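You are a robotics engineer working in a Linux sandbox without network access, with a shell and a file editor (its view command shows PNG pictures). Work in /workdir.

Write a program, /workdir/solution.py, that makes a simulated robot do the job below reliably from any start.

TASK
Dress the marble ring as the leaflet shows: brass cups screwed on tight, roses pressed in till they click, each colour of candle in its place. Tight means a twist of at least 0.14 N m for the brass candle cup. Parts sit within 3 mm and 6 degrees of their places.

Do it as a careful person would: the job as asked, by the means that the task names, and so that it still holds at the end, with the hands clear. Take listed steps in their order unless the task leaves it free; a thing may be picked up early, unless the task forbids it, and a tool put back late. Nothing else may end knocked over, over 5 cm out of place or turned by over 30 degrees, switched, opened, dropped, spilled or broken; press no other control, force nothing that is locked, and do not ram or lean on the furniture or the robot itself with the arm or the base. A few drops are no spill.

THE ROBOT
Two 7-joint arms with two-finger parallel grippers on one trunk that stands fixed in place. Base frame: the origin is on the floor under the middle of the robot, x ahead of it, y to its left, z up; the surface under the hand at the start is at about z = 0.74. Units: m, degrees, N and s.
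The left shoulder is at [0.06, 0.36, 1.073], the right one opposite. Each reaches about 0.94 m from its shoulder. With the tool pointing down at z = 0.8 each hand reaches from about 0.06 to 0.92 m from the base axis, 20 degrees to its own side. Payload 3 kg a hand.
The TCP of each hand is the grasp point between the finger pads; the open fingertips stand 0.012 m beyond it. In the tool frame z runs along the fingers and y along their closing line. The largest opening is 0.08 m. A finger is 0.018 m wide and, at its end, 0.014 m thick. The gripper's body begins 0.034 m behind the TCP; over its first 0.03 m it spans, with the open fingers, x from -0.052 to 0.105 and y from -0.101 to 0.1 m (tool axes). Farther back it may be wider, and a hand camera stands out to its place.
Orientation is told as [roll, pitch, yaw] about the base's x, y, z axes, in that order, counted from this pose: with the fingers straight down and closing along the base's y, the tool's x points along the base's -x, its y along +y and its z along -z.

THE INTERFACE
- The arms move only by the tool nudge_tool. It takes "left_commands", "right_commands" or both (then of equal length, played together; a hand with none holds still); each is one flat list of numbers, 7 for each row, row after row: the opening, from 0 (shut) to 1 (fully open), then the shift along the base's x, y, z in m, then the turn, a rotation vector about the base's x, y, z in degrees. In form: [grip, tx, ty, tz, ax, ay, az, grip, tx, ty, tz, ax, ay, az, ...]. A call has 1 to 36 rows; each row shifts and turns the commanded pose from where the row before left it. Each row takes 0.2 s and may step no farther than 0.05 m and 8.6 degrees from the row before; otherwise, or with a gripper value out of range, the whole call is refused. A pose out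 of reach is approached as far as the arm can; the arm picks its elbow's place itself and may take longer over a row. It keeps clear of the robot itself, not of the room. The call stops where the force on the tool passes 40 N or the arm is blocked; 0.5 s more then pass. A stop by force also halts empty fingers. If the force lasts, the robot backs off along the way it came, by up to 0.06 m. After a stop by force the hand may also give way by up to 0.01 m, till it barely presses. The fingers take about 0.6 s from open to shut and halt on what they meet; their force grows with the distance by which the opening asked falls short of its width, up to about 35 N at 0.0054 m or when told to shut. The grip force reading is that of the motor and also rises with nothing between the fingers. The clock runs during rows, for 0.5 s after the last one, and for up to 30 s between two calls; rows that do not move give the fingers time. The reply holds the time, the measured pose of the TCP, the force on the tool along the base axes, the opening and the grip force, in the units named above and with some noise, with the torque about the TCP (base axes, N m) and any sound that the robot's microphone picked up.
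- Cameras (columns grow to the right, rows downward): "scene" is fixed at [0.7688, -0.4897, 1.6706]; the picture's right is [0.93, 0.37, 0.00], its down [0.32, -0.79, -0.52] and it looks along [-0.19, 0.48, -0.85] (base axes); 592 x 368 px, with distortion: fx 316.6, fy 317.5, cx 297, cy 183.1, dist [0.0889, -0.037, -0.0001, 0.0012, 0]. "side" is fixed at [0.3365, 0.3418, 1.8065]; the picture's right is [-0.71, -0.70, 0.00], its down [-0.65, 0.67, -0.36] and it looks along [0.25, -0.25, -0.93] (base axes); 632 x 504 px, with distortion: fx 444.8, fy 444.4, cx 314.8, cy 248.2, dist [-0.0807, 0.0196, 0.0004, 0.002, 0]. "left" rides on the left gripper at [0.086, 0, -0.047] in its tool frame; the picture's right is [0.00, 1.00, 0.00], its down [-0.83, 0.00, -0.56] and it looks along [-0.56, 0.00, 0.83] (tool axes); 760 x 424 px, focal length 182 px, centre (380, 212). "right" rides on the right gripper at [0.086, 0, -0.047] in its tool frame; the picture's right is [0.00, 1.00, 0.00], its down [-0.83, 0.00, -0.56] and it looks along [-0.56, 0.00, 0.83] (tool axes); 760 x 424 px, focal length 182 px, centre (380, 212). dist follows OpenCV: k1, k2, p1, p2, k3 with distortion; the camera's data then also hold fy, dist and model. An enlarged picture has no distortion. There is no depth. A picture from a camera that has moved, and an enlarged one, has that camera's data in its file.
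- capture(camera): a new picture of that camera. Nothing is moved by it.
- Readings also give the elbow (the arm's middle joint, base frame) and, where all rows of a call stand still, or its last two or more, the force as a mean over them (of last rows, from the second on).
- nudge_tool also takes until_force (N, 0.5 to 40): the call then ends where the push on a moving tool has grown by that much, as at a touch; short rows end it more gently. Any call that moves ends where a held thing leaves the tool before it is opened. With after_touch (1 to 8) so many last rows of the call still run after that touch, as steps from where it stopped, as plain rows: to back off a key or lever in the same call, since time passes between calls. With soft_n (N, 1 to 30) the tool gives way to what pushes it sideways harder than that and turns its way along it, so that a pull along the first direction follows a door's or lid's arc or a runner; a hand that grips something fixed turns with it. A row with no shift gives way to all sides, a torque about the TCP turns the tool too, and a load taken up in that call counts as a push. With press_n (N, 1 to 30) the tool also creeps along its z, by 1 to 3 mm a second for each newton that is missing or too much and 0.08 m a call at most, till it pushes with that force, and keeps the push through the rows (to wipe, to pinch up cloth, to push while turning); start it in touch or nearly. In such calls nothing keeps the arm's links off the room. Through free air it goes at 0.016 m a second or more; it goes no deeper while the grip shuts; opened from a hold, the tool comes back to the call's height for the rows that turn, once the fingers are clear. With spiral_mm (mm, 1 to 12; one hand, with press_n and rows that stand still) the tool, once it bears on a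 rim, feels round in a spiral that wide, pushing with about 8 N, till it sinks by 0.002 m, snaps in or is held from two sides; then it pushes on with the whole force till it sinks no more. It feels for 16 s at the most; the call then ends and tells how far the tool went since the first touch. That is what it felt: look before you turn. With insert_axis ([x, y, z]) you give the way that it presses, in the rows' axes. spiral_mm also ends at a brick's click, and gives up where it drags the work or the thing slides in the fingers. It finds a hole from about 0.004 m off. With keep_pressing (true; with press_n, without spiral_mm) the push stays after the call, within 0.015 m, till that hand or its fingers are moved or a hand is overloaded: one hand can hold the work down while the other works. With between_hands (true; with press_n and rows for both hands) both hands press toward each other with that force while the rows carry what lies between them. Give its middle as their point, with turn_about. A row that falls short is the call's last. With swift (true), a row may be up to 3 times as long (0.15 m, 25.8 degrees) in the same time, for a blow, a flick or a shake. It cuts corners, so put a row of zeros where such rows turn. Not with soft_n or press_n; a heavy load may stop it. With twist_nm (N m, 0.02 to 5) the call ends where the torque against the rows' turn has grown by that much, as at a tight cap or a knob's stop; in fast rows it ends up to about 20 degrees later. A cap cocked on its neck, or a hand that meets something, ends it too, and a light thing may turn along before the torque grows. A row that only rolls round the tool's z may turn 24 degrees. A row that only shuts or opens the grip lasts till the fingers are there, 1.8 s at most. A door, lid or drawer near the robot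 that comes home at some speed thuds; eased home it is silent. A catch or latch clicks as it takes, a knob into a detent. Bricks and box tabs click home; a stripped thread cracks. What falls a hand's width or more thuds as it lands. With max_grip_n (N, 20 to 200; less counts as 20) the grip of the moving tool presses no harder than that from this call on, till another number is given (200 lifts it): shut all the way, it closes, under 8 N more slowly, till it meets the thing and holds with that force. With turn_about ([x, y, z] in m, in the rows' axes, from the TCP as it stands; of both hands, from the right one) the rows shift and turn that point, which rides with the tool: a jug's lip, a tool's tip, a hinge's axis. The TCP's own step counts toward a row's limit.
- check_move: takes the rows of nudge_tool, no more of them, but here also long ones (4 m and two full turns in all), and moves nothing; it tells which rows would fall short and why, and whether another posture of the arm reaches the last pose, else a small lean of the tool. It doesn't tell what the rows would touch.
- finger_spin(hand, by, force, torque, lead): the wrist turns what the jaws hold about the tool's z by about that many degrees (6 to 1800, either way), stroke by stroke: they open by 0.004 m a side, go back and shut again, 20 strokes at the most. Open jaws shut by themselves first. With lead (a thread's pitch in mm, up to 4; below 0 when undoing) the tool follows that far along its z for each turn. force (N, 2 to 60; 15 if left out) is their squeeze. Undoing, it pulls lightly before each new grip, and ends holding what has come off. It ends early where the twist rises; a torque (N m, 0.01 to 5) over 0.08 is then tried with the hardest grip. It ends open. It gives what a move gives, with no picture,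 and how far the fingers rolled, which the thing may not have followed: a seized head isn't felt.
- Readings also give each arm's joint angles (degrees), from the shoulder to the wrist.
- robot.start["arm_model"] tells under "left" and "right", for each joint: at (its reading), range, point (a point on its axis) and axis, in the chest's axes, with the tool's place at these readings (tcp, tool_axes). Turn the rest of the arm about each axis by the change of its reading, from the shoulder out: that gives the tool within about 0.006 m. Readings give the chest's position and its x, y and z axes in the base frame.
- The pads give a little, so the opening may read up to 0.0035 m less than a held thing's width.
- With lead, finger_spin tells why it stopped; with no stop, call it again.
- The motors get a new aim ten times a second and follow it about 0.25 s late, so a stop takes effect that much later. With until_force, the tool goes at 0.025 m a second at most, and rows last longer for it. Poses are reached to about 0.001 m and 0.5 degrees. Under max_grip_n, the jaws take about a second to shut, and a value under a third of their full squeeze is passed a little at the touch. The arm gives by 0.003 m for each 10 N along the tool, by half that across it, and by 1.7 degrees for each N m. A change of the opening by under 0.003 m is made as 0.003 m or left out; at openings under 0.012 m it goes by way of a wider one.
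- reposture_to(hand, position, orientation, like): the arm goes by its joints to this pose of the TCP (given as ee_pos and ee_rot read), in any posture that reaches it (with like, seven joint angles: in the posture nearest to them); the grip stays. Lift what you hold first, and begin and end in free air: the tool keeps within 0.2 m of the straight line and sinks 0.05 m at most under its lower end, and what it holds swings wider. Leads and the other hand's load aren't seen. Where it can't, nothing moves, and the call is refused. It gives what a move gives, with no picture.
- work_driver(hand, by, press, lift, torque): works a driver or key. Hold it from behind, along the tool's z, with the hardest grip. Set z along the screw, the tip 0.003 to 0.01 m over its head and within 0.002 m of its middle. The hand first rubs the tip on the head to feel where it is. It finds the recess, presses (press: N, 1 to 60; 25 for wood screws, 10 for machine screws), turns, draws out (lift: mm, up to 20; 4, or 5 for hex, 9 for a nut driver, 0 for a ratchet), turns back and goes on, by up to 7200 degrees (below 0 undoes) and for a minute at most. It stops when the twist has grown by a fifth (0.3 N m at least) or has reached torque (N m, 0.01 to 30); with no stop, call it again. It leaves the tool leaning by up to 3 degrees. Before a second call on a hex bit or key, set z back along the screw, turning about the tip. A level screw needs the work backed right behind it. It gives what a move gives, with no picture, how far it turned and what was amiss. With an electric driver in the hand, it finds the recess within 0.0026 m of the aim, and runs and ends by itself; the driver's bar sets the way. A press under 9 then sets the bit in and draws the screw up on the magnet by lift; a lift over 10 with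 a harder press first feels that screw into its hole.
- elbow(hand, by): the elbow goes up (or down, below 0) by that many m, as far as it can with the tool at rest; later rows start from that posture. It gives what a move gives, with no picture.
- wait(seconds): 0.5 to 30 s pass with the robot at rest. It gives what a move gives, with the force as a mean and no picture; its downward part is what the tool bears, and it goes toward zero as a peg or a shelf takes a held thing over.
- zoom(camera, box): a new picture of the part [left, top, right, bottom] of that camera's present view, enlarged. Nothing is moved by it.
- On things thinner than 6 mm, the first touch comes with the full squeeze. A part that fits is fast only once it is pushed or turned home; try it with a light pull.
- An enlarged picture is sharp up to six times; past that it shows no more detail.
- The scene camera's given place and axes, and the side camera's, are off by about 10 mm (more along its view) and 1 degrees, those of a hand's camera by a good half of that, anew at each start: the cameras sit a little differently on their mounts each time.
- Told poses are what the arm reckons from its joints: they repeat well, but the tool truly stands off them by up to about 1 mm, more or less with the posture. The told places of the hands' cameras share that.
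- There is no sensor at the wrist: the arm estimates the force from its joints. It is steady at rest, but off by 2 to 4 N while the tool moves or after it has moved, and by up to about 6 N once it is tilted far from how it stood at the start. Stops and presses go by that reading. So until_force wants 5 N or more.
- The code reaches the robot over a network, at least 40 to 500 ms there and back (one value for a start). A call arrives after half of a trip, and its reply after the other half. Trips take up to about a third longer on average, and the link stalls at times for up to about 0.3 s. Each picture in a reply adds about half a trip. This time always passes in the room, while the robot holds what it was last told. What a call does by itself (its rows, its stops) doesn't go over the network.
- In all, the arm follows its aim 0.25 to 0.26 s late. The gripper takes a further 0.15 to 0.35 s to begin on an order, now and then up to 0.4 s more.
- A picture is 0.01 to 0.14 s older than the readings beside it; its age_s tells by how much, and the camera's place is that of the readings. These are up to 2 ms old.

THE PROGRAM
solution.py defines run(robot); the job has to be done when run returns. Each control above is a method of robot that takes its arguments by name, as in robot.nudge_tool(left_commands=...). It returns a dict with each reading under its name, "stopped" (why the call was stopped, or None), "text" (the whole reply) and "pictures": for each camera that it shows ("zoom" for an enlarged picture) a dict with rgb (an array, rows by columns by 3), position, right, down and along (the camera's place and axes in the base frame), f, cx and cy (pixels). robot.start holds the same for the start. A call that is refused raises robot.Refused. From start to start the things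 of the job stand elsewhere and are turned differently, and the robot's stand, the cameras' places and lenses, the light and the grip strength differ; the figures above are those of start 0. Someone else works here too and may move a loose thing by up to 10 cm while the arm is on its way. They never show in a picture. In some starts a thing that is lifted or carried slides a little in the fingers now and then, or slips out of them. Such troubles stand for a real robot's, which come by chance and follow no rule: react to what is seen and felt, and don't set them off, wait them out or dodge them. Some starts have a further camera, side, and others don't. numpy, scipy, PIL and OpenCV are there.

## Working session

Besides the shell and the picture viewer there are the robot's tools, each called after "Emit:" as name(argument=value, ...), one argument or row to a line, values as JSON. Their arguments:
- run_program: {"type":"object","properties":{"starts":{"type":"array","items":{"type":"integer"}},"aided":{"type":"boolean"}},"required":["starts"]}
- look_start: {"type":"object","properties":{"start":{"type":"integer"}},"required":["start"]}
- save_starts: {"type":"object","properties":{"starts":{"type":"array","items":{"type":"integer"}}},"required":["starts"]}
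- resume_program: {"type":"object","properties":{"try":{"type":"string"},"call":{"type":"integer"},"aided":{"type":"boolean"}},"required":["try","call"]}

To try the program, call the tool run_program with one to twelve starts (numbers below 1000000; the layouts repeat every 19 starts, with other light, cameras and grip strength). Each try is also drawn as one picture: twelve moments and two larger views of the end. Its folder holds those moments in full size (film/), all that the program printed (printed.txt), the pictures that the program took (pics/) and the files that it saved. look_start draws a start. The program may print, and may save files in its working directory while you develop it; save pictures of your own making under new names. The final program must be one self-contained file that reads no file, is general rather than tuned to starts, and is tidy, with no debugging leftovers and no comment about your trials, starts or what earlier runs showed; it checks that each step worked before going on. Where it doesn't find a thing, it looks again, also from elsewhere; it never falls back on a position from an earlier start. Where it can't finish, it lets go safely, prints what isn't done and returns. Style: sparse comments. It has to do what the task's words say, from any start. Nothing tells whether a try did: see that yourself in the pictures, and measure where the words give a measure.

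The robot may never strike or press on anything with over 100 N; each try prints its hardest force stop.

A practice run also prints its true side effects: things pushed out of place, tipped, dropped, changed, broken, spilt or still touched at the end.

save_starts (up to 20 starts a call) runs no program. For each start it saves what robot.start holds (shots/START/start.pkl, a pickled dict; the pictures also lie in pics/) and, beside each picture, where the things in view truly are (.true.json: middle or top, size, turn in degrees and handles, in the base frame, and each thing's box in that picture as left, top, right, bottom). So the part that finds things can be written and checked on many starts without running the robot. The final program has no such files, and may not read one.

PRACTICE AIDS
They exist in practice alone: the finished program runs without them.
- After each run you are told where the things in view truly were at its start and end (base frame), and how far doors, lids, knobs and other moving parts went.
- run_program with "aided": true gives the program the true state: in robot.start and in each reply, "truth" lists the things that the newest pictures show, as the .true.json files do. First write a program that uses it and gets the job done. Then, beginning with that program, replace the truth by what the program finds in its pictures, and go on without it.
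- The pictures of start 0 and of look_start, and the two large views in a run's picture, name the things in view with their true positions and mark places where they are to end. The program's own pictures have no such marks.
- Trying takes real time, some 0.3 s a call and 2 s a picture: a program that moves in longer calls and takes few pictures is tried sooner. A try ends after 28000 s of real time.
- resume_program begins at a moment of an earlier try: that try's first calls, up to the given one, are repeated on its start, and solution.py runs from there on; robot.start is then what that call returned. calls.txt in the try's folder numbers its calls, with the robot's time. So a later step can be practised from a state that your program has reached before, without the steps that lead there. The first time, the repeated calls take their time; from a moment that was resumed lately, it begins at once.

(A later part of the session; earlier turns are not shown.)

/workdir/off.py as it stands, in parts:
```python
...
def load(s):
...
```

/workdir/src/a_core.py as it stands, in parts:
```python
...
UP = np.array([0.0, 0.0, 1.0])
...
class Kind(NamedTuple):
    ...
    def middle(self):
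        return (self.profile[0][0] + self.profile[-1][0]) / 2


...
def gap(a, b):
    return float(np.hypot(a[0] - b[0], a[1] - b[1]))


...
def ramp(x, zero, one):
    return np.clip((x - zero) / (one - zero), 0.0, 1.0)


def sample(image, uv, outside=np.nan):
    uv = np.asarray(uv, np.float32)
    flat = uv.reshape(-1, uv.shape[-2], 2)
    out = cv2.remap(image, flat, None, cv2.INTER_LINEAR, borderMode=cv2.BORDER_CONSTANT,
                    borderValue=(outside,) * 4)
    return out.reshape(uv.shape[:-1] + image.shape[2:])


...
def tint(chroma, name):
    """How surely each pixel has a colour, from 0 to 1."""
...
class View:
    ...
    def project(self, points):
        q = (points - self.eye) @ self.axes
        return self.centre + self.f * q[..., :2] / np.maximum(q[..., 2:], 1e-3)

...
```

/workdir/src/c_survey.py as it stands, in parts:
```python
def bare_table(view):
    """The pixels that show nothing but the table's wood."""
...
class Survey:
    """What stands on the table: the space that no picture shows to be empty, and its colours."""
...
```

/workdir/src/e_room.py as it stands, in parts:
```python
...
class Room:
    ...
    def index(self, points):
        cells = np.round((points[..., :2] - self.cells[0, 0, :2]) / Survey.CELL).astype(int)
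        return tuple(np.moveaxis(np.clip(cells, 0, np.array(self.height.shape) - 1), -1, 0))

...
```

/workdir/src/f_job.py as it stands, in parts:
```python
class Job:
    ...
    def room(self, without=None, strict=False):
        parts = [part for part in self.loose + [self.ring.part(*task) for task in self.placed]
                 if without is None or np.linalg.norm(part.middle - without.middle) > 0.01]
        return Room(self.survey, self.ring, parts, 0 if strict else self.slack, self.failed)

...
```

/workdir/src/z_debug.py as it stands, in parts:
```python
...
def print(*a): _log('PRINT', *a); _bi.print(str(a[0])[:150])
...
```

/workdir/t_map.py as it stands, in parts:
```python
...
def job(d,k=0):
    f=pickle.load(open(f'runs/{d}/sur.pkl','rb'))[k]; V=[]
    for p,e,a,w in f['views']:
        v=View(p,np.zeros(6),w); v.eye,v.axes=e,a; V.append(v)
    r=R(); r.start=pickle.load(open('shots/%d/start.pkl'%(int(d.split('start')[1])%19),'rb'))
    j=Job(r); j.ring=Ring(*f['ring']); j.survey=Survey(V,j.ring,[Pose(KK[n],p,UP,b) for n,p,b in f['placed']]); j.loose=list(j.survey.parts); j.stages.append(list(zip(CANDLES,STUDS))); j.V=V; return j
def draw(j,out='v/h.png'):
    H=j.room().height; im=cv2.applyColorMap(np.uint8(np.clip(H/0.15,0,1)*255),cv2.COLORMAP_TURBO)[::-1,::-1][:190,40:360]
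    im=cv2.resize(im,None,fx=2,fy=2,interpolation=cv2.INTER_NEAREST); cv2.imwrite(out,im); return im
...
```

```bash
cd /workdir; cat src/b_ring.py src/y_drop.py src/z_debug.py; cat t_stuck.py t_map.py sm.py lg.py; ls runs | tail -30
```

```text
class Ring:
    """The ring's pose: the middle of its top and the bearing of its bow. Seats count anticlockwise from the bow."""

    def __init__(self, centre, bow):
        self.centre, self.bow = np.array(centre, float), bow

    def seat(self, index):
        """Even seats are holes, odd seats are studs."""
        return self.centre + SEAT_RADIUS * heading(self.bow + 45.0 * np.asarray(index))

    def part(self, kind, seat):
        """A part as it sits in its seat."""
        foot = self.seat(seat) + {CUP: 0.0, ROSE: -0.012}.get(kind, kind.rest) * UP
        return Pose(kind, foot, UP, kind.entry - kind.rest if kind in CANDLES else 0.0)

    @property
    def table(self):
        return self.centre[2] - RING_HEIGHT

    @property
    def rim(self):
        return self.centre + RING_OUTER * heading(np.arange(0.0, 360.0, 30.0))


def annulus(cell, inner, outer, half):
    steps = np.arange(-round(half / cell), round(half / cell) + 1) * cell
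    radius = np.hypot(*np.meshgrid(steps, steps))
    mask = ((radius >= inner) & (radius <= outer)).astype(np.float32)
    return mask / mask.sum()


def find_ring(view, near, search):
    """The ring within search of near: grey all round, with wood inside and outside, and a red bow."""
    cell = 0.002 if search < 0.05 else 0.004
    plan, points = view.plan(view.chroma, near, search + 0.14, cell)
    seen = np.isfinite(plan[..., 0])
    red, blue = np.nan_to_num(plan[..., 0]), np.nan_to_num(plan[..., 1])
    warmth = red - blue
    wood = np.median(warmth[seen & (warmth > 0.3)]) if (seen & (warmth > 0.3)).any() else 0.6
    grey = (seen * ramp(warmth, wood - 0.2, wood - 0.35) * ramp(np.abs(red), 0.25, 0.15)).astype(np.float32)
    warm = (seen * ramp(warmth, wood - 0.35, wood - 0.2)).astype(np.float32)

    def share(image, inner, outer):
        return cv2.filter2D(image, -1, annulus(cell, inner, outer, 0.125), borderType=cv2.BORDER_CONSTANT)

    score = (share(grey, RING_INNER, RING_OUTER) * share(warm, 0.0, RING_INNER - 0.012)
             * (1.0 + share(grey, RING_OUTER - 0.008, RING_OUTER) - share(grey, RING_OUTER, RING_OUTER + 0.012)) / 2)
    score[np.abs(points - near).max(-1) > search] = 0.0
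    best = np.unravel_index(score.argmax(), score.shape)
    if score[best] < 0.25:
        return None
    centre = points[best]
    angles = np.arange(0.0, 360.0, 1.0)
    band = centre - 0.01 * UP + np.arange(0.098, 0.128, 0.002)[:, None, None] * heading(angles)
    colours = np.nan_to_num(sample(view.chroma, view.project(band)))
    redness = ramp(colours[..., 0], 0.5, 0.8) * (colours[..., 1] > -0.3)
    redness = ndimage.uniform_filter1d(redness, 3, axis=0).max(0)
    spread = ndimage.uniform_filter1d(redness, 35, mode="wrap")
    if spread.max() < 0.45:
        return None
    close = np.abs(wrap(angles - angles[spread.argmax()])) < 28
    return Ring(centre, bearing((redness * close) @ heading(angles)))


def find_hole(view, near, search):
    """The middle of a hole within search of near, or None."""
    cell = 0.0002
    plan, points = view.plan(view.linear, near - HOLE_CHAMFER * UP, search + 0.006, cell)
    seen = np.isfinite(plan[..., 0])
    if seen.mean() < 0.3:
        return None
    plan = np.where(seen[..., None], plan, np.median(plan[seen], axis=0))
    shade = cv2.GaussianBlur(plan[..., 2], (0, 0), 1.5)
    shade /= np.median(shade) + 1.0
    slopes = np.array(np.gradient(shade))
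    slopes /= np.hypot(*slopes) + 0.02
    offsets = np.array(np.meshgrid(np.arange(-24, 25), np.arange(-24, 25), indexing="ij")) * cell
    radius = np.hypot(*offsets) + 1e-9
    rim = np.exp(-((radius - HOLE_RADIUS) / 0.0003) ** 2)
    score = sum(cv2.filter2D(s, -1, rim / rim.sum() * o / radius) for s, o in zip(slopes, offsets))
    brass = cv2.GaussianBlur((plan[..., 0] - plan[..., 2]) / (plan.sum(-1) + 1.0), (0, 0), 8) > 0.2
    score[brass | ~ndimage.binary_erosion(seen, iterations=26)] = 0.0
    if score.max() < 0.3:
        return None
    middle = np.array(np.unravel_index(score.argmax(), score.shape), float)
    spokes = heading(np.arange(0.0, 360.0, 10.0))[:, :2]
    radii = np.arange(11.0, 22.0, 0.25)
    for _ in range(2):
        profile = ndimage.map_coordinates(shade, np.moveaxis(middle + spokes[:, None] * radii[:, None], -1, 0))
        edge = radii[np.gradient(profile, axis=1).argmax(1)]
        fit = least_squares(lambda x: spokes @ x[:2] + x[2] - edge, [0.0, 0.0, HOLE_RADIUS / cell],
                            loss="cauchy", f_scale=0.5)
        middle += fit.x[:2]
    shadow_shift = 0.0005 * heading(bearing(near - view.eye))
    return level(points[0, 0, :2] + cell * middle, near[2]) + shadow_shift


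def hole_sightings(views, ring, search):
    for (k, view), seat in itertools.product(enumerate(views), HOLES):
        hole = find_hole(view, ring.seat(seat), search)
        if hole is not None:
            yield k, seat, view.project(hole - HOLE_CHAMFER * UP)


def fit_mount(pictures, white, ring):
    """The camera's true place on the hand, and the ring, from the holes as seen from several sides."""
    state = np.array([0, 0, 0, 0, 0, 0, *ring.centre, np.radians(ring.bow)])
    spread = np.array([0.005, 0.005, 0.012, 0.02, 0.02, 0.02])

    def unpack(x):
        return [View(picture, x[:6], white) for picture in pictures], Ring(x[6:9], np.degrees(x[9]))

    def residuals(x):
        views, ring = unpack(x)
        errors = [(views[k].project(ring.seat(seat) - HOLE_CHAMFER * UP) - pixel) / views[k].scale(ring.centre) / 0.0003
                  for k, seat, pixel in sightings]
        return np.concatenate([*errors, x[:6] / spread])

    for search in (0.022, 0.005):
        sightings = list(hole_sightings(*unpack(state), search))
        if len(sightings) < 3 * len(pictures):
            raise Trouble("the ring's holes are not seen")
        fit = least_squares(residuals, state, loss="soft_l1", x_scale=0.001)
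        state = fit.x
    if np.percentile(np.abs(fit.fun), 85) > 2.5:
        raise Trouble("the views of the ring disagree")
    return state[:6], unpack(state)[1]


def marble_white(view, ring):
    points = ring.centre + np.linspace(0.06, 0.095, 8)[:, None, None] * heading(np.arange(0.0, 360.0, 5.0))
    white = np.nanmedian(sample(view.rgb.astype(np.float32), view.project(points)).reshape(-1, 3), axis=0)
    return white / white[1]


def fit_ring(view, ring, placed):
    """The ring's pose from its open holes and its cups; the rough pose where too few of them show."""
    seen = {}
    for seat in range(8):
        if (CUP, seat) in placed:
            pose, share = fit_outline(view, Pose(CUP, ring.seat(seat)), ON_THE_LEVEL, 0.015)
            if share > 0.4:
                seen[seat] = pose.foot
        elif seat in HOLES and (ROSE, seat) not in placed:
            hole = find_hole(view, ring.seat(seat), 0.015)
            if hole is not None:
                seen[seat] = hole
    if len(seen) < 2:
        return ring

    def unpack(x):
        return Ring(ring.centre + [x[0], x[1], 0.0], ring.bow + np.degrees(x[2]))

    return unpack(least_squares(lambda x: (unpack(x).seat(list(seen)) - list(seen.values())).ravel(), np.zeros(3),
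                                loss="cauchy", f_scale=0.001).x)


class _D(dict):
    pass
_DROPS = _D()
_runA = run
def run(robot):
    g = np.random.default_rng(int(abs(robot.start['left_ee_pos'][0] * 1e4 + robot.start['right_ee_pos'][1] * 1e6)) + 1)
    for key in ('cup', 'rose', 'candle'):
        _DROPS[key, int(g.integers(1, 5))] = (float(g.choice([0.0, 0.1, 0.4, 0.7, 1.0])), float(g.uniform(-10, 25)))
    _runA(robot)


import pickle as _pk, traceback as _tb, builtins as _bi
_LOG = open('o.txt', 'w', buffering=1); _FITS = []; _ST = {'t': 0, 'truth': {}, 'n': 0}
def _log(*a): _bi.print('%3d %4.0f' % (_ST['n'], _ST['t']), *a, file=_LOG)
def print(*a): _log('PRINT', *a); _bi.print(str(a[0])[:150])
def _r(x, n=1): return (np.array(x) * 1000).round(n).tolist()
def _truth(name, p):
    c = [t for t in _ST.get('now', []) if name in t['name'].replace('dinner ', '').replace('candle cup', 'cup')]
    return min(c, key=lambda t: gap(t['centre'], p)) if c else None
class _Spy:
    def __init__(s, robot): s.robot = robot; s.start = robot.start; s.Refused = robot.Refused
    def __getattr__(s, name):
        def call(**k):
            r = getattr(s.robot, name)(**k); _ST['n'] += 1; _ST['t'] = r.get('time_s', _ST['t'])
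            if 'left_ee_pos' in r: _ST['tcps'] = [np.array(r[h + '_ee_pos']) for h in ('left', 'right')]
            if r.get('truth'):
                _ST['now'] = r['truth']
                for t in r['truth']:
                    L = _ST['truth'].setdefault(t['name'], [])
                    c = np.array(t['centre']); tcps = _ST.get('tcps', [np.zeros(3)])
                    if not any(np.linalg.norm(c - q) < 0.006 for q in L):
                        L.append(c)
                        if _ST['n'] > 0 and min(np.linalg.norm(c - p) for p in tcps) > 0.07: _log('TRUTH', t['name'], t['centre'], t['tilt'], t['yaw'])
            side = k.get('hand') or k.get('camera') or ('left' if 'left_commands' in k else 'right')
            opts = {a: (round(float(b), 1) if isinstance(b, float) else b) for a, b in k.items() if not a.endswith('commands') and a not in ('hand', 'camera', 'box', 'lead', 'force')}
            extra = [l[:110] for l in r['text'].split('\n') if not l.startswith(('time_s', 'left', 'right', 'chest', 'fingers rolled', 'strokes', 'stopped', 'stops so far')) and l.strip()]
            if name == 'check_move':
                if 'short' in r['text']: _log('NOTE check', r['text'][:150])
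            elif name == 'finger_spin' and not r['stopped']: _ST['roll'] = _ST.get('roll', 0) + r['fingers rolled']
            elif name not in ('zoom', 'capture') and (opts or r['stopped'] or extra):
                _log('  ', name[:5], side[0], opts, _r(r[side + '_ee_pos']), r[side + '_ee_rot'], 'F', r[side + '_ft_force'], 'o', r[side + '_opening'], r.get('fingers rolled', ''), (r['stopped'] or '')[:70], extra or '')
            return r
        return call
_fit0 = fit_outline
def fit_outline(view, pose, freedoms, search):
    p, q = _fit0(view, pose, freedoms, search)
    t = _truth(pose.kind.name, p.foot)
    _FITS.append(dict(n=_ST['n'], picture={k: v for k, v in view.picture.items() if k != 'rgb'}, eye=view.eye, axes=view.axes, white=view.white, kind=pose.kind.name, guess=(pose.foot, pose.axis, pose.buried), fit=(p.foot, p.axis), share=q, freedoms=np.array(freedoms), search=search, truth=t))
    _log('fit', pose.kind.name, 'held' if len(freedoms) in (3, 4) else '', 'q %.2f' % q, 'moved', _r(p.foot - pose.foot), 'tilt %.1f' % np.degrees(np.arccos(min(1, p.axis[2]))),
         ('err', _r(p.at(p.kind.height / 2) - t['centre']), t['tilt']) if t else '')
    return p, q
_any0 = fit_any_way
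def fit_any_way(views, guess, search):
    p, q = _any0(views, guess, search); t = _truth(guess.kind.name, p.middle)
    _ANY.append(dict(n=_ST['n'], views=[(v.picture, v.eye, v.axes, v.white) for v in views], kind=guess.kind.name, guess=(guess.foot, guess.axis, guess.buried), fit=(p.foot, p.axis), share=q, truth=t))
    _log('NOTE any', guess.kind.name, 'q %.2f' % q, 'guess', _r(guess.middle, 0), 'tilt %.0f' % guess.tilt, 'fit tilt %.0f to %.0f' % (p.tilt, bearing(p.axis)), ('err', _r(p.at(p.kind.height / 2) - t['centre']), t['tilt']) if t else '')
    return p, q
_ANY = []; _SUR = []
_sv0 = Survey.__init__
def _sv(self, views, ring, placed):
    _SUR.append(dict(n=_ST['n'], views=[(v.picture, v.eye, v.axes, v.white) for v in views], ring=(ring.centre.copy(), ring.bow), placed=[(p.kind.name, p.foot, p.buried) for p in placed]))
    _sv0(self, views, ring, placed)
Survey.__init__ = _sv
def _wrap(name, show):
    f = getattr(Job, name)
    def g(self, *a, **k):
        try: out = f(self, *a, **k)
        except Trouble as e: _log(name, 'TROUBLE', e); raise
        _log(name, show(self, a, out)); return out
    setattr(Job, name, g)
def _st(s): return '%s c%.1f %s yaw %.0f lean %.0f span %.0f' % (s.hand.side, s.cost, _r(s.tcp, 0), s.yaw, s.lean, s.span)
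_wrap('calibrate', lambda s, a, o: (a[0].side, _r(a[0].mount), _r(s.ring.centre), round(s.ring.bow, 1)))
_wrap('gauge_height', lambda s, a, o: _r(s.ring.centre))
_wrap('find_ring_again', lambda s, a, o: (_r(s.ring.centre), round(s.ring.bow, 1)))
_wrap('study_leaflet', lambda s, a, o: [x[1] for x in s.stages[2]])
_wrap('take_survey', lambda s, a, o: [(p.kind.name[:4], _r(p.foot, 0), round(p.tilt)) for p in s.loose])
_wrap('plan', lambda s, a, o: o and (_st(o[0]), o[1].kind.name, o[2], 'slack %d' % s.slack))
_wrap('hover', lambda s, a, o: _st(a[0]))
_wrap('pick', lambda s, a, o: (_r(a[0].hand.load.foot), a[0].hand.opening))
_wrap('aim', lambda s, a, o: (a[2], None if o is None else _r(o - s.ring.seat(a[2]))))
_wrap('insert', lambda s, a, o: a[1])
_wrap('screw', lambda s, a, o: ('DONE', 'rolled', round(s.turned[a[0]])))
_wrap('press', lambda s, a, o: ('DONE', a[0]))
_wrap('inspect_candles', lambda s, a, o: ('DONE', len(s.done)))
_wrap('set_down', lambda s, a, o: (_r(o.middle, 0), round(o.tilt)))
_se0 = Hand.settle
def _se(self, tcp, yaw, lean):
    try: _se0(self, tcp, yaw, lean)
    except Trouble:
        _log('NOTE short', self.side, _r(tcp, 0), round(yaw), round(lean), 'at', _r(self.tcp, 0), round(self.yaw), round(self.lean), self.reply[self.side + '_joint angles'], 'stretch %.3f' % self.stretch(tcp, yaw, lean)); raise
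Hand.settle = _se
_DROPS = globals().get('_DROPS', {})
_tr0 = Job.travel
def _travel(self, hand, goal, yaw, lean):
    if hand.holds() and gap(goal, hand.tcp) > 0.1:
        key = 'candle' if hand.load.kind in CANDLES else hand.load.kind.name
        _ST[key] = _ST.get(key, 0) + 1
        if (key, _ST[key]) in _DROPS:
            share, tip = _DROPS[key, _ST[key]]
            z = self.safe_height(hand, goal, yaw, lean); mid = level(hand.tcp + share * (goal - hand.tcp), z)
            hand.go(level(hand.tcp, z)); hand.go(mid, hand.yaw, hand.lean + tip)
            _log('NOTE forced drop', key, _r(hand.tcp, 0)); hand.grip(0.05); hand.grip(0.0)
            raise Trouble('forced drop')
    return _tr0(self, hand, goal, yaw, lean)
Job.travel = _travel
_run0 = run
def run(robot):
    for t in robot.start.get('truth', []): _ST['truth'].setdefault(t['name'], []).append(np.array(t['centre']))
    try: _run0(_Spy(robot))
    except Exception: _log(_tb.format_exc()); raise
    finally:
        _pk.dump(_FITS, open('fits.pkl', 'wb')); _pk.dump(_ANY, open('any.pkl', 'wb')); _pk.dump(_SUR[:1] + _SUR[1:][-3:], open('sur.pkl', 'wb'))
exec(open('t_map.py').read().split("if __name__")[0])
for d in sys.argv[1:]:
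    j=job(d,-1); f=pickle.load(open(f'runs/{d}/sur.pkl','rb'))[-1]
    for n,p,b in f['placed']:
        seat=min(range(8),key=lambda k:gap(j.ring.seat(k),p)); j.placed.add((KK[n],seat)); j.done.add((KK[n],seat))
    for a in pickle.load(open(f'runs/{d}/any.pkl','rb')):
        p=Pose(KK[a['kind']],*a['fit'])
        for k,q in enumerate(j.loose):
            if q.kind is p.kind and gap(q.middle,p.middle)<0.012: j.loose[k]=p
    print(d,[(p.kind.name,p.middle.round(3).tolist(),round(p.tilt)) for p in j.loose if any(p.kind is k for k,_ in j.next_tasks())])
    for j.slack in range(5):
        t=time.time(); m=j.plan(j.next_tasks())
        print('  slack',j.slack,m and (m[1].kind.name,m[0].hand.side,round(m[0].cost,1),m[0].tcp.round(3),round(m[0].yaw),m[0].lean,m[2]),'%.1fs'%(time.time()-t))
        if m: break
    print('  spot',j.room().free_spot())
exec(open("off.py").read()); exec(source("a_core","b_ring","c_survey","d_shapes","e_room","f_job"))
KK={k.name:k for k in(CUP,ROSE,STUD,*CANDLES)}
class R: pass
def job(d,k=0):
    f=pickle.load(open(f'runs/{d}/sur.pkl','rb'))[k]; V=[]
    for p,e,a,w in f['views']:
        v=View(p,np.zeros(6),w); v.eye,v.axes=e,a; V.append(v)
    r=R(); r.start=pickle.load(open('shots/%d/start.pkl'%(int(d.split('start')[1])%19),'rb'))
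    j=Job(r); j.ring=Ring(*f['ring']); j.survey=Survey(V,j.ring,[Pose(KK[n],p,UP,b) for n,p,b in f['placed']]); j.loose=list(j.survey.parts); j.stages.append(list(zip(CANDLES,STUDS))); j.V=V; return j
def draw(j,out='v/h.png'):
    H=j.room().height; im=cv2.applyColorMap(np.uint8(np.clip(H/0.15,0,1)*255),cv2.COLORMAP_TURBO)[::-1,::-1][:190,40:360]
    im=cv2.resize(im,None,fx=2,fy=2,interpolation=cv2.INTER_NEAREST); cv2.imwrite(out,im); return im
if __name__=='__main__' and len(sys.argv)>1:
    j=job(sys.argv[1],int(sys.argv[2])); im=draw(j)
    v=j.V[int(sys.argv[3])].rgb[::-1,::-1,::-1]; cv2.imwrite('v/h.png',np.hstack([im,cv2.resize(v,(682,380))]))
import sys,glob,re,numpy as np
for d in sorted(glob.glob('runs/%s_start*'%sys.argv[1]),key=lambda d:int(d.split('start')[1])):
    if len(sys.argv)>2 and d.split('start')[1] not in sys.argv[2:]: continue
    try: L=open(d+'/o.txt').read().split('\n')
    except OSError: print(d,'no log'); continue
    print('==',d,'done',sum("'DONE'" in l for l in L),'rolled',[int(float(x)) for x in re.findall(r"'rolled', ([\d.]+)",'\n'.join(L))])
    last=''
    for l in L:
        m=re.search(r"held q ([\d.]+) moved (\[.*?\]) tilt ([\d.]+)",l)
        odd=m and (np.linalg.norm(eval(m[2]))>5.5 or float(m[3])>3.5 or float(m[1])<0.6)
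        if odd or re.search(r'PRINT|Error|hand_over|set_down|aim \(\d, None|left the tool|thud|crack|slid|NOTE',l) or ('TRUTH' in l and not re.search('cake|leaflet|cream',l) and int(l.split()[0])>62 and not re.search(r'ring.* 0 |0.779\]|0.769\]|0.8[1-4]3\]',l)): print(l[:210])
import sys,re
d,a,b=sys.argv[1],int(sys.argv[2]),int(sys.argv[3])
for l in open(f'runs/{d}/o.txt'):
    try: n=int(l.split()[0])
    except: print(l.rstrip()[:200]); continue
    if a<=n<=b and ' {} ' not in l and "{'until_force': 8}" not in l.split('stopped')[0]*('stopped' not in l):
        print(re.sub(r"\s+"," ",re.sub(r"stopped in row (\d+) \(\w+ hand\): ",r"STOP\1 ",l.replace("'spiral_mm': 4, 'insert_axis': [0.0, 0.0, -1.0]","spiral").replace("the force on the tool ","")))[:int(sys.argv[4]) if len(sys.argv)>4 else 165])
016_start4
016_start5
016_start6
016_start7
016_start8
016_start9
017_start4
018_start11
018_start12
018_start13
018_start14
018_start15
018_start16
018_start17
018_start18
018_start2
019_start18
020_start0
020_start1
020_start3
020_start5
020_start6
020_start7
021_start7
022_start0
022_start1
022_start3
022_start5
022_start6
022_start7
```

```bash
cd /workdir; python lg.py 022_start3 668 730 200; ls runs/022_start3; grep -n "^ *6[89][0-9]\|^ *70[0-3]" runs/022_start3/calls.txt | cut -c1-170 | head -30
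```

```text
669 1525 nudge r {'press_n': 10} [591.2, -84.8, 799.5] [-0.1, 0.0, -52.3] F [-3.6, 0.6, 10.9] o 0.0 
670 1528 nudge r {'press_n': 20} [591.0, -84.4, 798.6] [0.0, 0.0, -52.3] F [-6.0, -0.2, 19.8] o 0.0 ['heard: snap'] 
671 1529 press ('DONE', 2) 
671 1529 plan ('right c0.1 [617.0, -337.0, 837.0] yaw -28 lean 0 span 0', 'green candle', 3, 'slack 0') 
673 1533 hover right c0.1 [617.0, -337.0, 837.0] yaw -28 lean 0 span 0 
674 1533 fit green candle q 0.88 moved [-0.0, 0.4, 0.0] tilt 0.0 ('err', [-0.1, 0.9, 0.3], 0) 
676 1536 fit green candle q 0.96 moved [0.1, -0.6, 0.0] tilt 0.0 ('err', [-0.0, 0.3, 0.3], 0) 
678 1539 fit green candle q 0.99 moved [-0.6, 0.6, 0.0] tilt 0.0 ('err', [-0.6, 1.0, 0.3], 0) 
681 1544 pick TROUBLE the green candle did not come up 
681 1544 PRINT Setback: the green candle did not come up. 
684 1547 fit cup q 0.69 moved [1.6, -0.6, 0.0] tilt 0.0 ('err', [0.5, 0.1, -0.2], 0) 
684 1547 fit cup q 0.81 moved [1.3, 0.1, 0.0] tilt 0.0 ('err', [0.5, 0.9, -0.2], 0) 
684 1547 fit cup q 0.81 moved [0.9, -0.2, 0.0] tilt 0.0 ('err', [0.0, -0.1, -0.2], 0) 
684 1547 fit cup q 0.71 moved [1.0, -0.7, 0.0] tilt 0.0 ('err', [0.9, 0.4, -0.2], 0) 
684 1547 find_ring_again ([589.2, -5.4, 763.8], np.float64(-179.7)) 
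699 1580 TRUTH green dinner candle [0.377, -0.547, 0.751] 90 -109.0 
710 1601 take_survey [('yell', [601.0, -170.0, 750.0], 0), ('red ', [708.0, -231.0, 740.0], 0), ('purp', [606.0, -226.0, 750.0], 0)] 
710 1601 plan ('right c0.1 [606.0, -226.0, 857.0] yaw -46 lean 0 span 0', 'purple candle', 1, 'slack 0') 
714 1609 hover right c0.1 [606.0, -226.0, 857.0] yaw -46 lean 0 span 0 
715 1609 fit purple candle q 0.94 moved [1.0, -1.0, 0.0] tilt 0.0 ('err', [0.1, 0.2, 0.3], 0) 
717 1612 fit purple candle q 0.94 moved [-0.1, 0.4, 0.0] tilt 0.0 ('err', [-0.1, 0.5, 0.3], 0) 
719 1615 fit purple candle q 1.00 moved [-0.5, 0.4, 0.0] tilt 0.0 ('err', [-0.6, 1.0, 0.3], 0) 
723 1621 pick ([-0.0, 0.0, 106.9], 0.02) 
726 1625 NOTE forced drop candle [556.0, -111.0, 964.0] 
727 1626 TRUTH purple dinner candle [0.524, -0.096, 0.784] 57 -165.0 
728 1628 TRUTH purple dinner candle [0.287, -0.276, 0.751] 90 39.0 
728 1628 hover TROUBLE forced drop 
728 1628 insert TROUBLE forced drop 
728 1628 PRINT Setback: forced drop. 
729 1631 TRUTH purple dinner candle [0.222, -0.329, 0.75] 90 -141.0 
any.pkl
calls.txt
film
film.png
fits.pkl
o.txt
pics
printed.txt
solution.py
sur.pkl
680:680 1542.1 s nudge_tool
681:681 1543.6 s nudge_tool
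682:682 1546.8 s nudge_tool
683:683 1547.1 s capture
684:684 1547.5 s zoom
685:685 1551.7 s nudge_tool
686:686 1553.7 s nudge_tool
687:687 1553.9 s capture
688:688 1556.5 s nudge_tool
689:689 1556.7 s capture
690:690 1558.9 s nudge_tool
691:691 1559.1 s capture
692:692 1565.2 s nudge_tool
693:693 1565.5 s capture
694:694 1568.0 s nudge_tool
695:695 1568.3 s capture
696:696 1574.6 s nudge_tool
697:697 1574.8 s capture
698:698 1577.7 s nudge_tool
699:699 1579.5 s nudge_tool
700:700 1579.8 s capture
701:701 1582.3 s nudge_tool
702:702 1582.5 s capture
703:703 1584.8 s nudge_tool
```

```bash
cd /workdir; grep -n "not gripped" runs/022_start7/o.txt | head -2; n=$(grep "not gripped" runs/022_start7/o.txt | head -1 | awk '{print $1}'); python lg.py 022_start7 $((n-14)) $n 200; cat t_a.py
```

```text
125:293  785 pick TROUBLE the cup was not gripped
126:293  785 PRINT Setback: the cup was not gripped.
282 764 NOTE any cup q 0.98 guess [555.0, -353.0, 755.0] tilt 0 fit tilt 86 to 58 ('err', [-0.4, 1.2, -1.3], 86) 
282 764 take_survey [('cup', [549.0, -367.0, 752.0], 86), ('yell', [563.0, -222.0, 750.0], 0), ('rose', [337.0, 85.0, 740.0], 0), ('rose', [348.0, 169.0, 740.0], 0), ('rose', [656.0, 349.0, 740.0], 0)
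282 764 plan None 
282 764 plan None 
282 764 plan ('right c11.4 [557.0, -354.0, 758.0] yaw 21 lean -15 span 0', 'cup', None, 'slack 2') 
284 772 hover right c11.4 [557.0, -354.0, 758.0] yaw 21 lean -15 span 0 
285 772 fit cup q 1.00 moved [0.3, 0.4, 0.0] tilt 85.5 ('err', [-0.0, 1.6, -1.3], 86) 
287 776 fit cup q 0.80 moved [-0.3, 0.0, 0.0] tilt 85.5 ('err', [-0.3, 1.6, -1.3], 86) 
289 779 fit cup q 0.79 moved [0.2, 0.0, 0.0] tilt 85.5 ('err', [-0.0, 1.6, -1.3], 86) 
293 785 pick TROUBLE the cup was not gripped 
293 785 PRINT Setback: the cup was not gripped. 
exec(open('off.py').read()); exec(source('a_core','b_ring','c_survey','d_shapes'))
ims=[]
for f in fits(sys.argv[1]):
    if str(f['n']) in sys.argv[2:] or f['kind'] in sys.argv[2:]:
        K=f['K']; P=[Pose(K,*f['fit'],f['guess'][2])]
        if f['truth'] and not f['truth']['tilt']: P.append(Pose(K,np.array(f['truth']['centre'])-K.height/2*UP,UP,f['guess'][2]))
        ims.append(overlay(f,P))
grid(ims[:8],4)
```

```bash
cd /workdir; ls runs/022_start3/pics | grep -v json | awk -F_ '$1>=676 && $1<=702' | tr '\n' ' '; ls runs/022_start3/film; ls runs/022_start3/pics | wc -l
```

```text
688_zoom.png 689_left.png 691_zoom.png 692_left.png 694_zoom.png 695_left.png 700_zoom.png 702_zoom.png 00_0s.png
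01_54s.png
02_113s.png
03_207s.png
04_334s.png
05_560s.png
06_833s.png
07_1034s.png
08_1285s.png
09_1670s.png
10_2055s.png
11_2493s.png
850
```

```bash
cd /workdir; ls runs/022_start3/pics | grep -v json | sort -n | awk -F_ '$1>=700' | head -60 | tr '\n' ' '; head -5 runs/022_start3/calls.txt; cat runs/022_start3/pics/702_zoom.json | head -c 600; cat mont.py
```

```text
700_zoom.png 702_zoom.png 704_zoom.png 712_zoom.png 713_zoom.png 727_zoom.png 734_zoom.png 736_zoom.png 738_zoom.png 743_right.png 744_zoom.png 747_left.png 749_left.png 751_left.png 753_left.png 755_left.png 757_left.png 760_right.png 762_right.png 765_right.png 767_right.png 769_right.png 771_right.png 776_zoom.png 778_zoom.png 780_zoom.png 792_left.png 793_zoom.png 795_left.png 797_left.png 799_left.png 801_left.png 803_left.png 805_left.png 808_right.png 811_right.png 813_right.png 815_right.png 817_right.png 819_right.png 821_zoom.png 823_zoom.png 825_zoom.png 827_zoom.png 829_right.png 830_zoom.png 833_left.png 835_left.png 837_left.png 839_left.png 841_left.png 843_left.png 846_right.png 848_right.png 850_right.png 852_right.png 854_right.png 857_right.png 859_zoom.png 861_zoom.png 1 2.8 s nudge_tool
2 3.1 s capture
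3 5.0 s nudge_tool
4 5.3 s capture
5 5.7 s zoom
{"position": [0.447, 0.2035, 0.8797], "right": [-0.0749, 0.9972, -0.002], "down": [0.9678, 0.0722, -0.241], "along": [-0.2402, -0.0199, -0.9706], "f": 590.8, "cx": 357.3, "cy": -42.1, "age_s": 0.042}import sys,cv2,numpy as np
# usage: mont.py out cols [-r] [-s scale] files...
a=sys.argv[1:]; out=a.pop(0); cols=int(a.pop(0)); rot=False; sc=1
while a[0] in('-r','-s'):
    o=a.pop(0)
    if o=='-r': rot=True
    else: sc=float(a.pop(0))
ims=[]
for f in a:
    im=cv2.imread(f)
    if rot: im=np.ascontiguousarray(im[::-1,::-1])
    if sc!=1: im=cv2.resize(im,None,fx=sc,fy=sc,interpolation=cv2.INTER_AREA if sc<1 else cv2.INTER_CUBIC)
    cv2.putText(im,f.split('/')[-1][:-4],(4,16),0,0.5,(0,0,255),1)
    ims.append(im)
H=max(i.shape[0] for i in ims);W=max(i.shape[1] for i in ims)
rows=(len(ims)+cols-1)//cols
g=np.zeros((rows*H,cols*W,3),np.uint8)
for k,im in enumerate(ims): g[k//cols*H:k//cols*H+im.shape[0],k%cols*W:k%cols*W+im.shape[1]]=im
cv2.imwrite(out,g)
```

```bash
cd /workdir; P=runs/022_start3/pics; python mont.py v/a.png 2 -r $P/743_right.png $P/747_left.png $P/753_left.png $P/760_right.png
```

```text
(no output)
```

View /workdir/v/a.png

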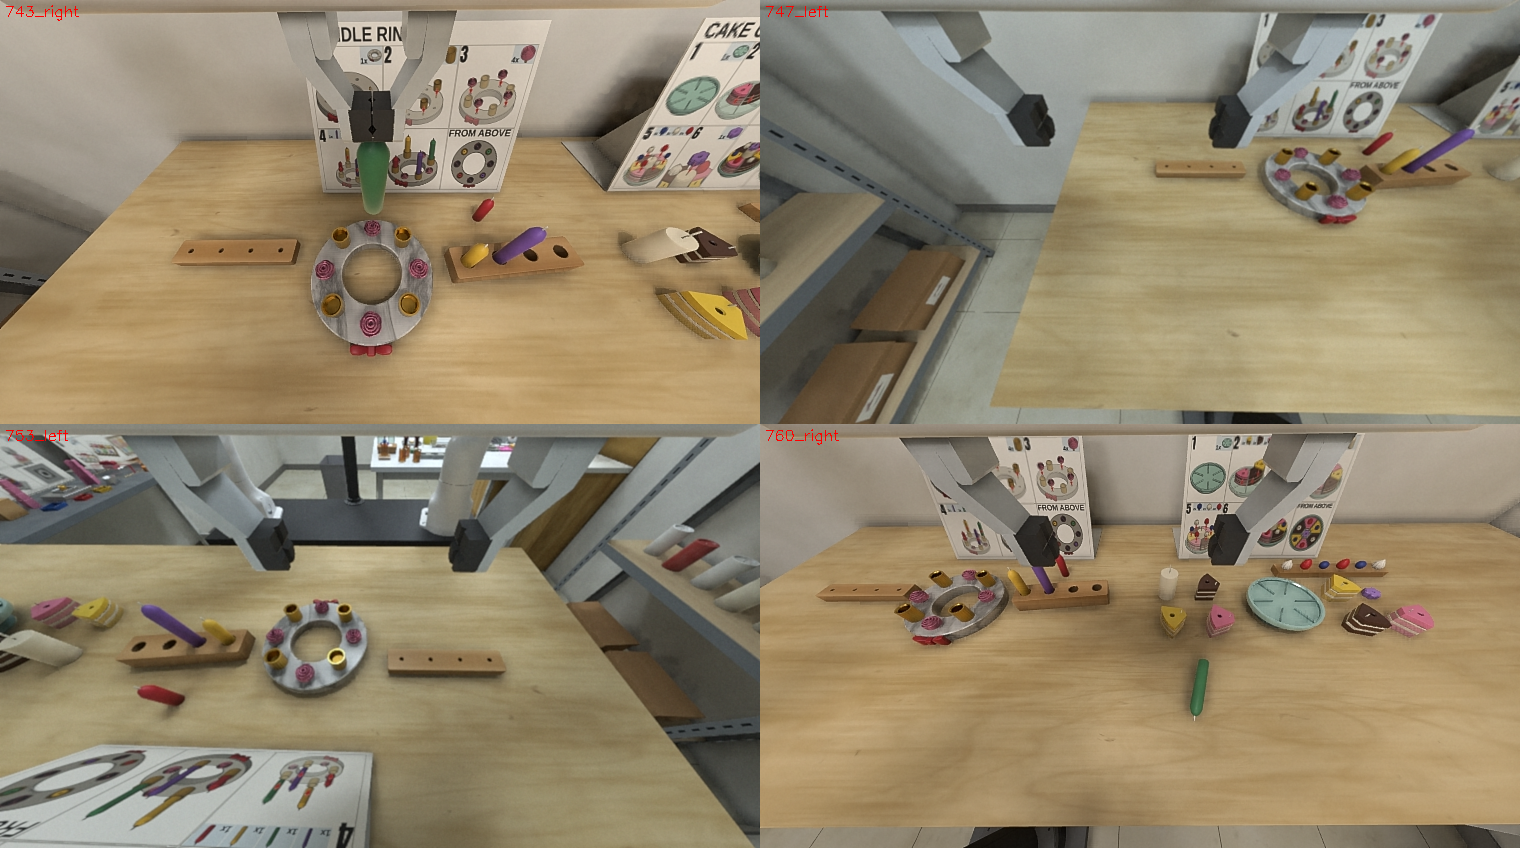

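```bash
cd /workdir; cat > t_miss.py <<'E'
exec(open('t_map.py').read().split("if __name__")[0])
j=job(sys.argv[1],-1)
print([(p.kind.name,p.middle.round(3).tolist(),round(p.tilt)) for p in j.loose])
for name,x,y in eval(sys.argv[2]):
    for h in (0.008,0.015):
        P=np.array([[x,y,j.ring.table+h]])
        out=[]
        for v in j.V:
            uv=v.project(P); w=ramp(np.linalg.norm(P-v.eye),0.8,0.55)
            if 0<uv[0,0]<760 and 0<uv[0,1]<424 and w>0: out.append('%.1f/%.1f/%.1f'%(w,sample(tint(v.chroma,name).astype(np.float32),uv,0.)[0],sample(bare_table(v),uv,0.)[0]))
        print(name,h,out, 'H',j.survey.height[j.room().index(P)])
draw(j)
E
python t_miss.py 022_start3 "[('green',0.377,-0.547),('purple',0.222,-0.329)]"
```

```text
[('yellow candle', [0.601, -0.17, 0.792], 0), ('red candle', [0.708, -0.231, 0.772], 0)]
green 0.008 ['0.2/1.0/0.0', '1.0/1.0/0.0', '1.0/1.0/0.0', '1.0/1.0/0.0', '0.6/1.0/0.0', '1.0/1.0/0.0', '1.0/1.0/0.0'] H [0.027]
green 0.015 ['0.2/1.0/0.0', '1.0/1.0/0.0', '1.0/1.0/0.0', '1.0/1.0/0.0', '0.7/1.0/0.0', '1.0/1.0/0.0', '1.0/1.0/0.0'] H [0.027]
purple 0.008 ['1.0/1.0/0.0', '0.1/1.0/0.0', '1.0/1.0/0.0', '1.0/1.0/0.0', '0.6/1.0/0.0', '0.7/1.0/0.0'] H [0.045]
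purple 0.015 ['1.0/1.0/0.0', '0.1/1.0/0.0', '1.0/1.0/0.0', '1.0/1.0/0.0', '0.6/1.0/0.0', '0.7/1.0/0.0'] H [0.045]
```

View /workdir/v/h.png

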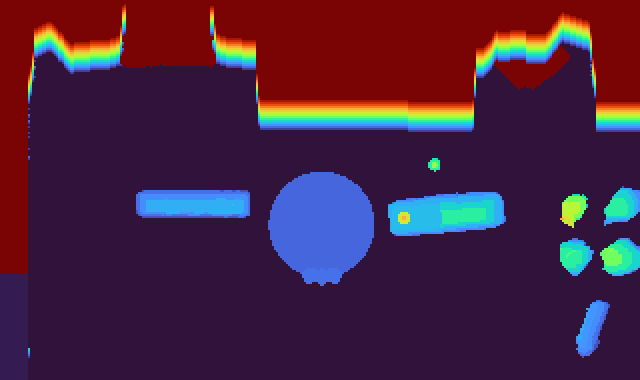

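```bash
cd /workdir; cat > t_miss.py <<'E'
exec(open('t_map.py').read().split("if __name__")[0])
_fp=Survey.find_parts
def fp(self,name,coloured):
    labels,_=ndimage.label(coloured); got=list(_fp(self,name,coloured))
    for label,box in enumerate(ndimage.find_objects(labels),1):
        k,i,j=np.nonzero(labels[box]==label)
        if len(k)<25: continue
        h=self.LEVELS[k+box[0].start]; P=self.cells[i+box[1].start,j+box[2].start]+h[:,None]*UP
        s,a=np.linalg.eigh(np.cov(P.T)); m=P.mean(0)
        ok=any(gap(p.middle,m)<0.01 for p in got)
        if not ok or abs(a[2,2])<0.9 and name not in('pink',) and np.sqrt(12*s[2])>0.05: print('  ',name,'OK' if ok else 'no',len(k),m.round(3),(1000*np.sqrt(12*abs(s))).round(),'h',h.min(),h.max())
    return got
Survey.find_parts=fp
for d in sys.argv[1:]:
    print(d); j=job(d,-1)
E
python t_miss.py 022_start3 022_start6 022_start5 022_start1 020_start3 020_start6
```

```text
022_start3
   pink no 812 [ 0.522 -0.615  0.769] [29. 47. 79.] h 0.008 0.062
   green no 553 [ 0.386 -0.542  0.758] [16. 43. 90.] h 0.008 0.04
   purple no 709 [ 0.23  -0.327  0.759] [ 19.  44. 105.] h 0.008 0.04
022_start6
   pink no 794 [ 0.523 -0.666  0.77 ] [29. 47. 78.] h 0.008 0.062
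   green OK 374 [ 0.58  -0.063  0.768] [19. 28. 91.] h 0.015 0.04
022_start5
   pink no 773 [ 0.522 -0.516  0.77 ] [29. 46. 78.] h 0.008 0.062
022_start1
   pink no 803 [ 0.521 -0.566  0.77 ] [29. 47. 79.] h 0.008 0.062
020_start3
   pink no 798 [ 0.522 -0.615  0.77 ] [29. 47. 78.] h 0.008 0.062
020_start6
   pink no 796 [ 0.522 -0.665  0.771] [29. 47. 78.] h 0.008 0.062
```

```bash
cd /workdir; cat > t_miss.py <<'E'
exec(open('t_map.py').read().split("if __name__")[0])
import glob
_fp=Survey.find_parts; ROWS=[]
def fp(self,name,coloured):
    labels,_=ndimage.label(coloured); got=list(_fp(self,name,coloured))
    for label,box in enumerate(ndimage.find_objects(labels),1):
        k,i,j=np.nonzero(labels[box]==label)
        if len(k)<25: continue
        h=self.LEVELS[k+box[0].start]; P=self.cells[i+box[1].start,j+box[2].start]+h[:,None]*UP
        s,a=np.linalg.eigh(np.cov(P.T)); m=P.mean(0)
        ok=[p for p in got if gap(p.middle,m)<0.01]
        ROWS.append((d,K,name,(ok[0].kind.name+(' lying' if ok[0].tilt>1 else '')) if ok else 'none',len(k),m,np.sqrt(12*abs(s)),h.min(),h.max(),abs(a[2,2])))
    return got
Survey.find_parts=fp
for d in sorted(glob.glob('runs/018_*')+glob.glob('runs/02[02]_*')):
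    d=d[5:]; n=len(pickle.load(open(f'runs/{d}/sur.pkl','rb')))
    for K in sorted({0,n-1}): j=job(d,K)
pickle.dump(ROWS,open('rows.pkl','wb'))
for key in sorted({r[2:4] for r in ROWS}):
    R=[r for r in ROWS if r[2:4]==key]; S=np.array([r[6] for r in R])*1000
    print(key,len(R),'n',min(r[4] for r in R),max(r[4] for r in R),S.min(0).round(),S.max(0).round())
for r in ROWS:
    if r[3]=='none' and not (r[2]=='pink' and r[6][2]>0.07): print(r[:3],r[4],r[5].round(3),(r[6]*1000).round(),r[7:9])
E
python t_miss.py | head -50
```

```text
('gold', 'cup') 92 n 120 247 [16. 25. 28.] [28. 31. 37.]
('gold', 'yellow candle') 34 n 170 253 [21. 23. 57.] [25. 29. 66.]
('green', 'green candle') 33 n 146 188 [17. 20. 77.] [21. 25. 83.]
('green', 'green candle lying') 1 n 374 374 [19. 28. 91.] [19. 28. 91.]
('green', 'none') 1 n 553 553 [16. 43. 90.] [16. 43. 90.]
('pink', 'none') 37 n 773 921 [27. 46. 76.] [30. 48. 96.]
('pink', 'rose') 122 n 83 163 [13. 17. 24.] [23. 26. 43.]
('purple', 'none') 1 n 709 709 [ 19.  44. 105.] [ 19.  44. 105.]
('purple', 'purple candle') 33 n 183 229 [17. 22. 90.] [19. 28. 96.]
('purple', 'purple candle lying') 2 n 456 519 [ 17.  21. 112.] [ 19.  30. 116.]
('red', 'red candle') 34 n 127 188 [16. 20. 48.] [20. 24. 54.]
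('022_start3', 3, 'green') 553 [ 0.386 -0.542  0.758] [16. 43. 90.] (np.float64(0.008), np.float64(0.04))
('022_start3', 3, 'purple') 709 [ 0.23  -0.327  0.759] [ 19.  44. 105.] (np.float64(0.008), np.float64(0.04))
```

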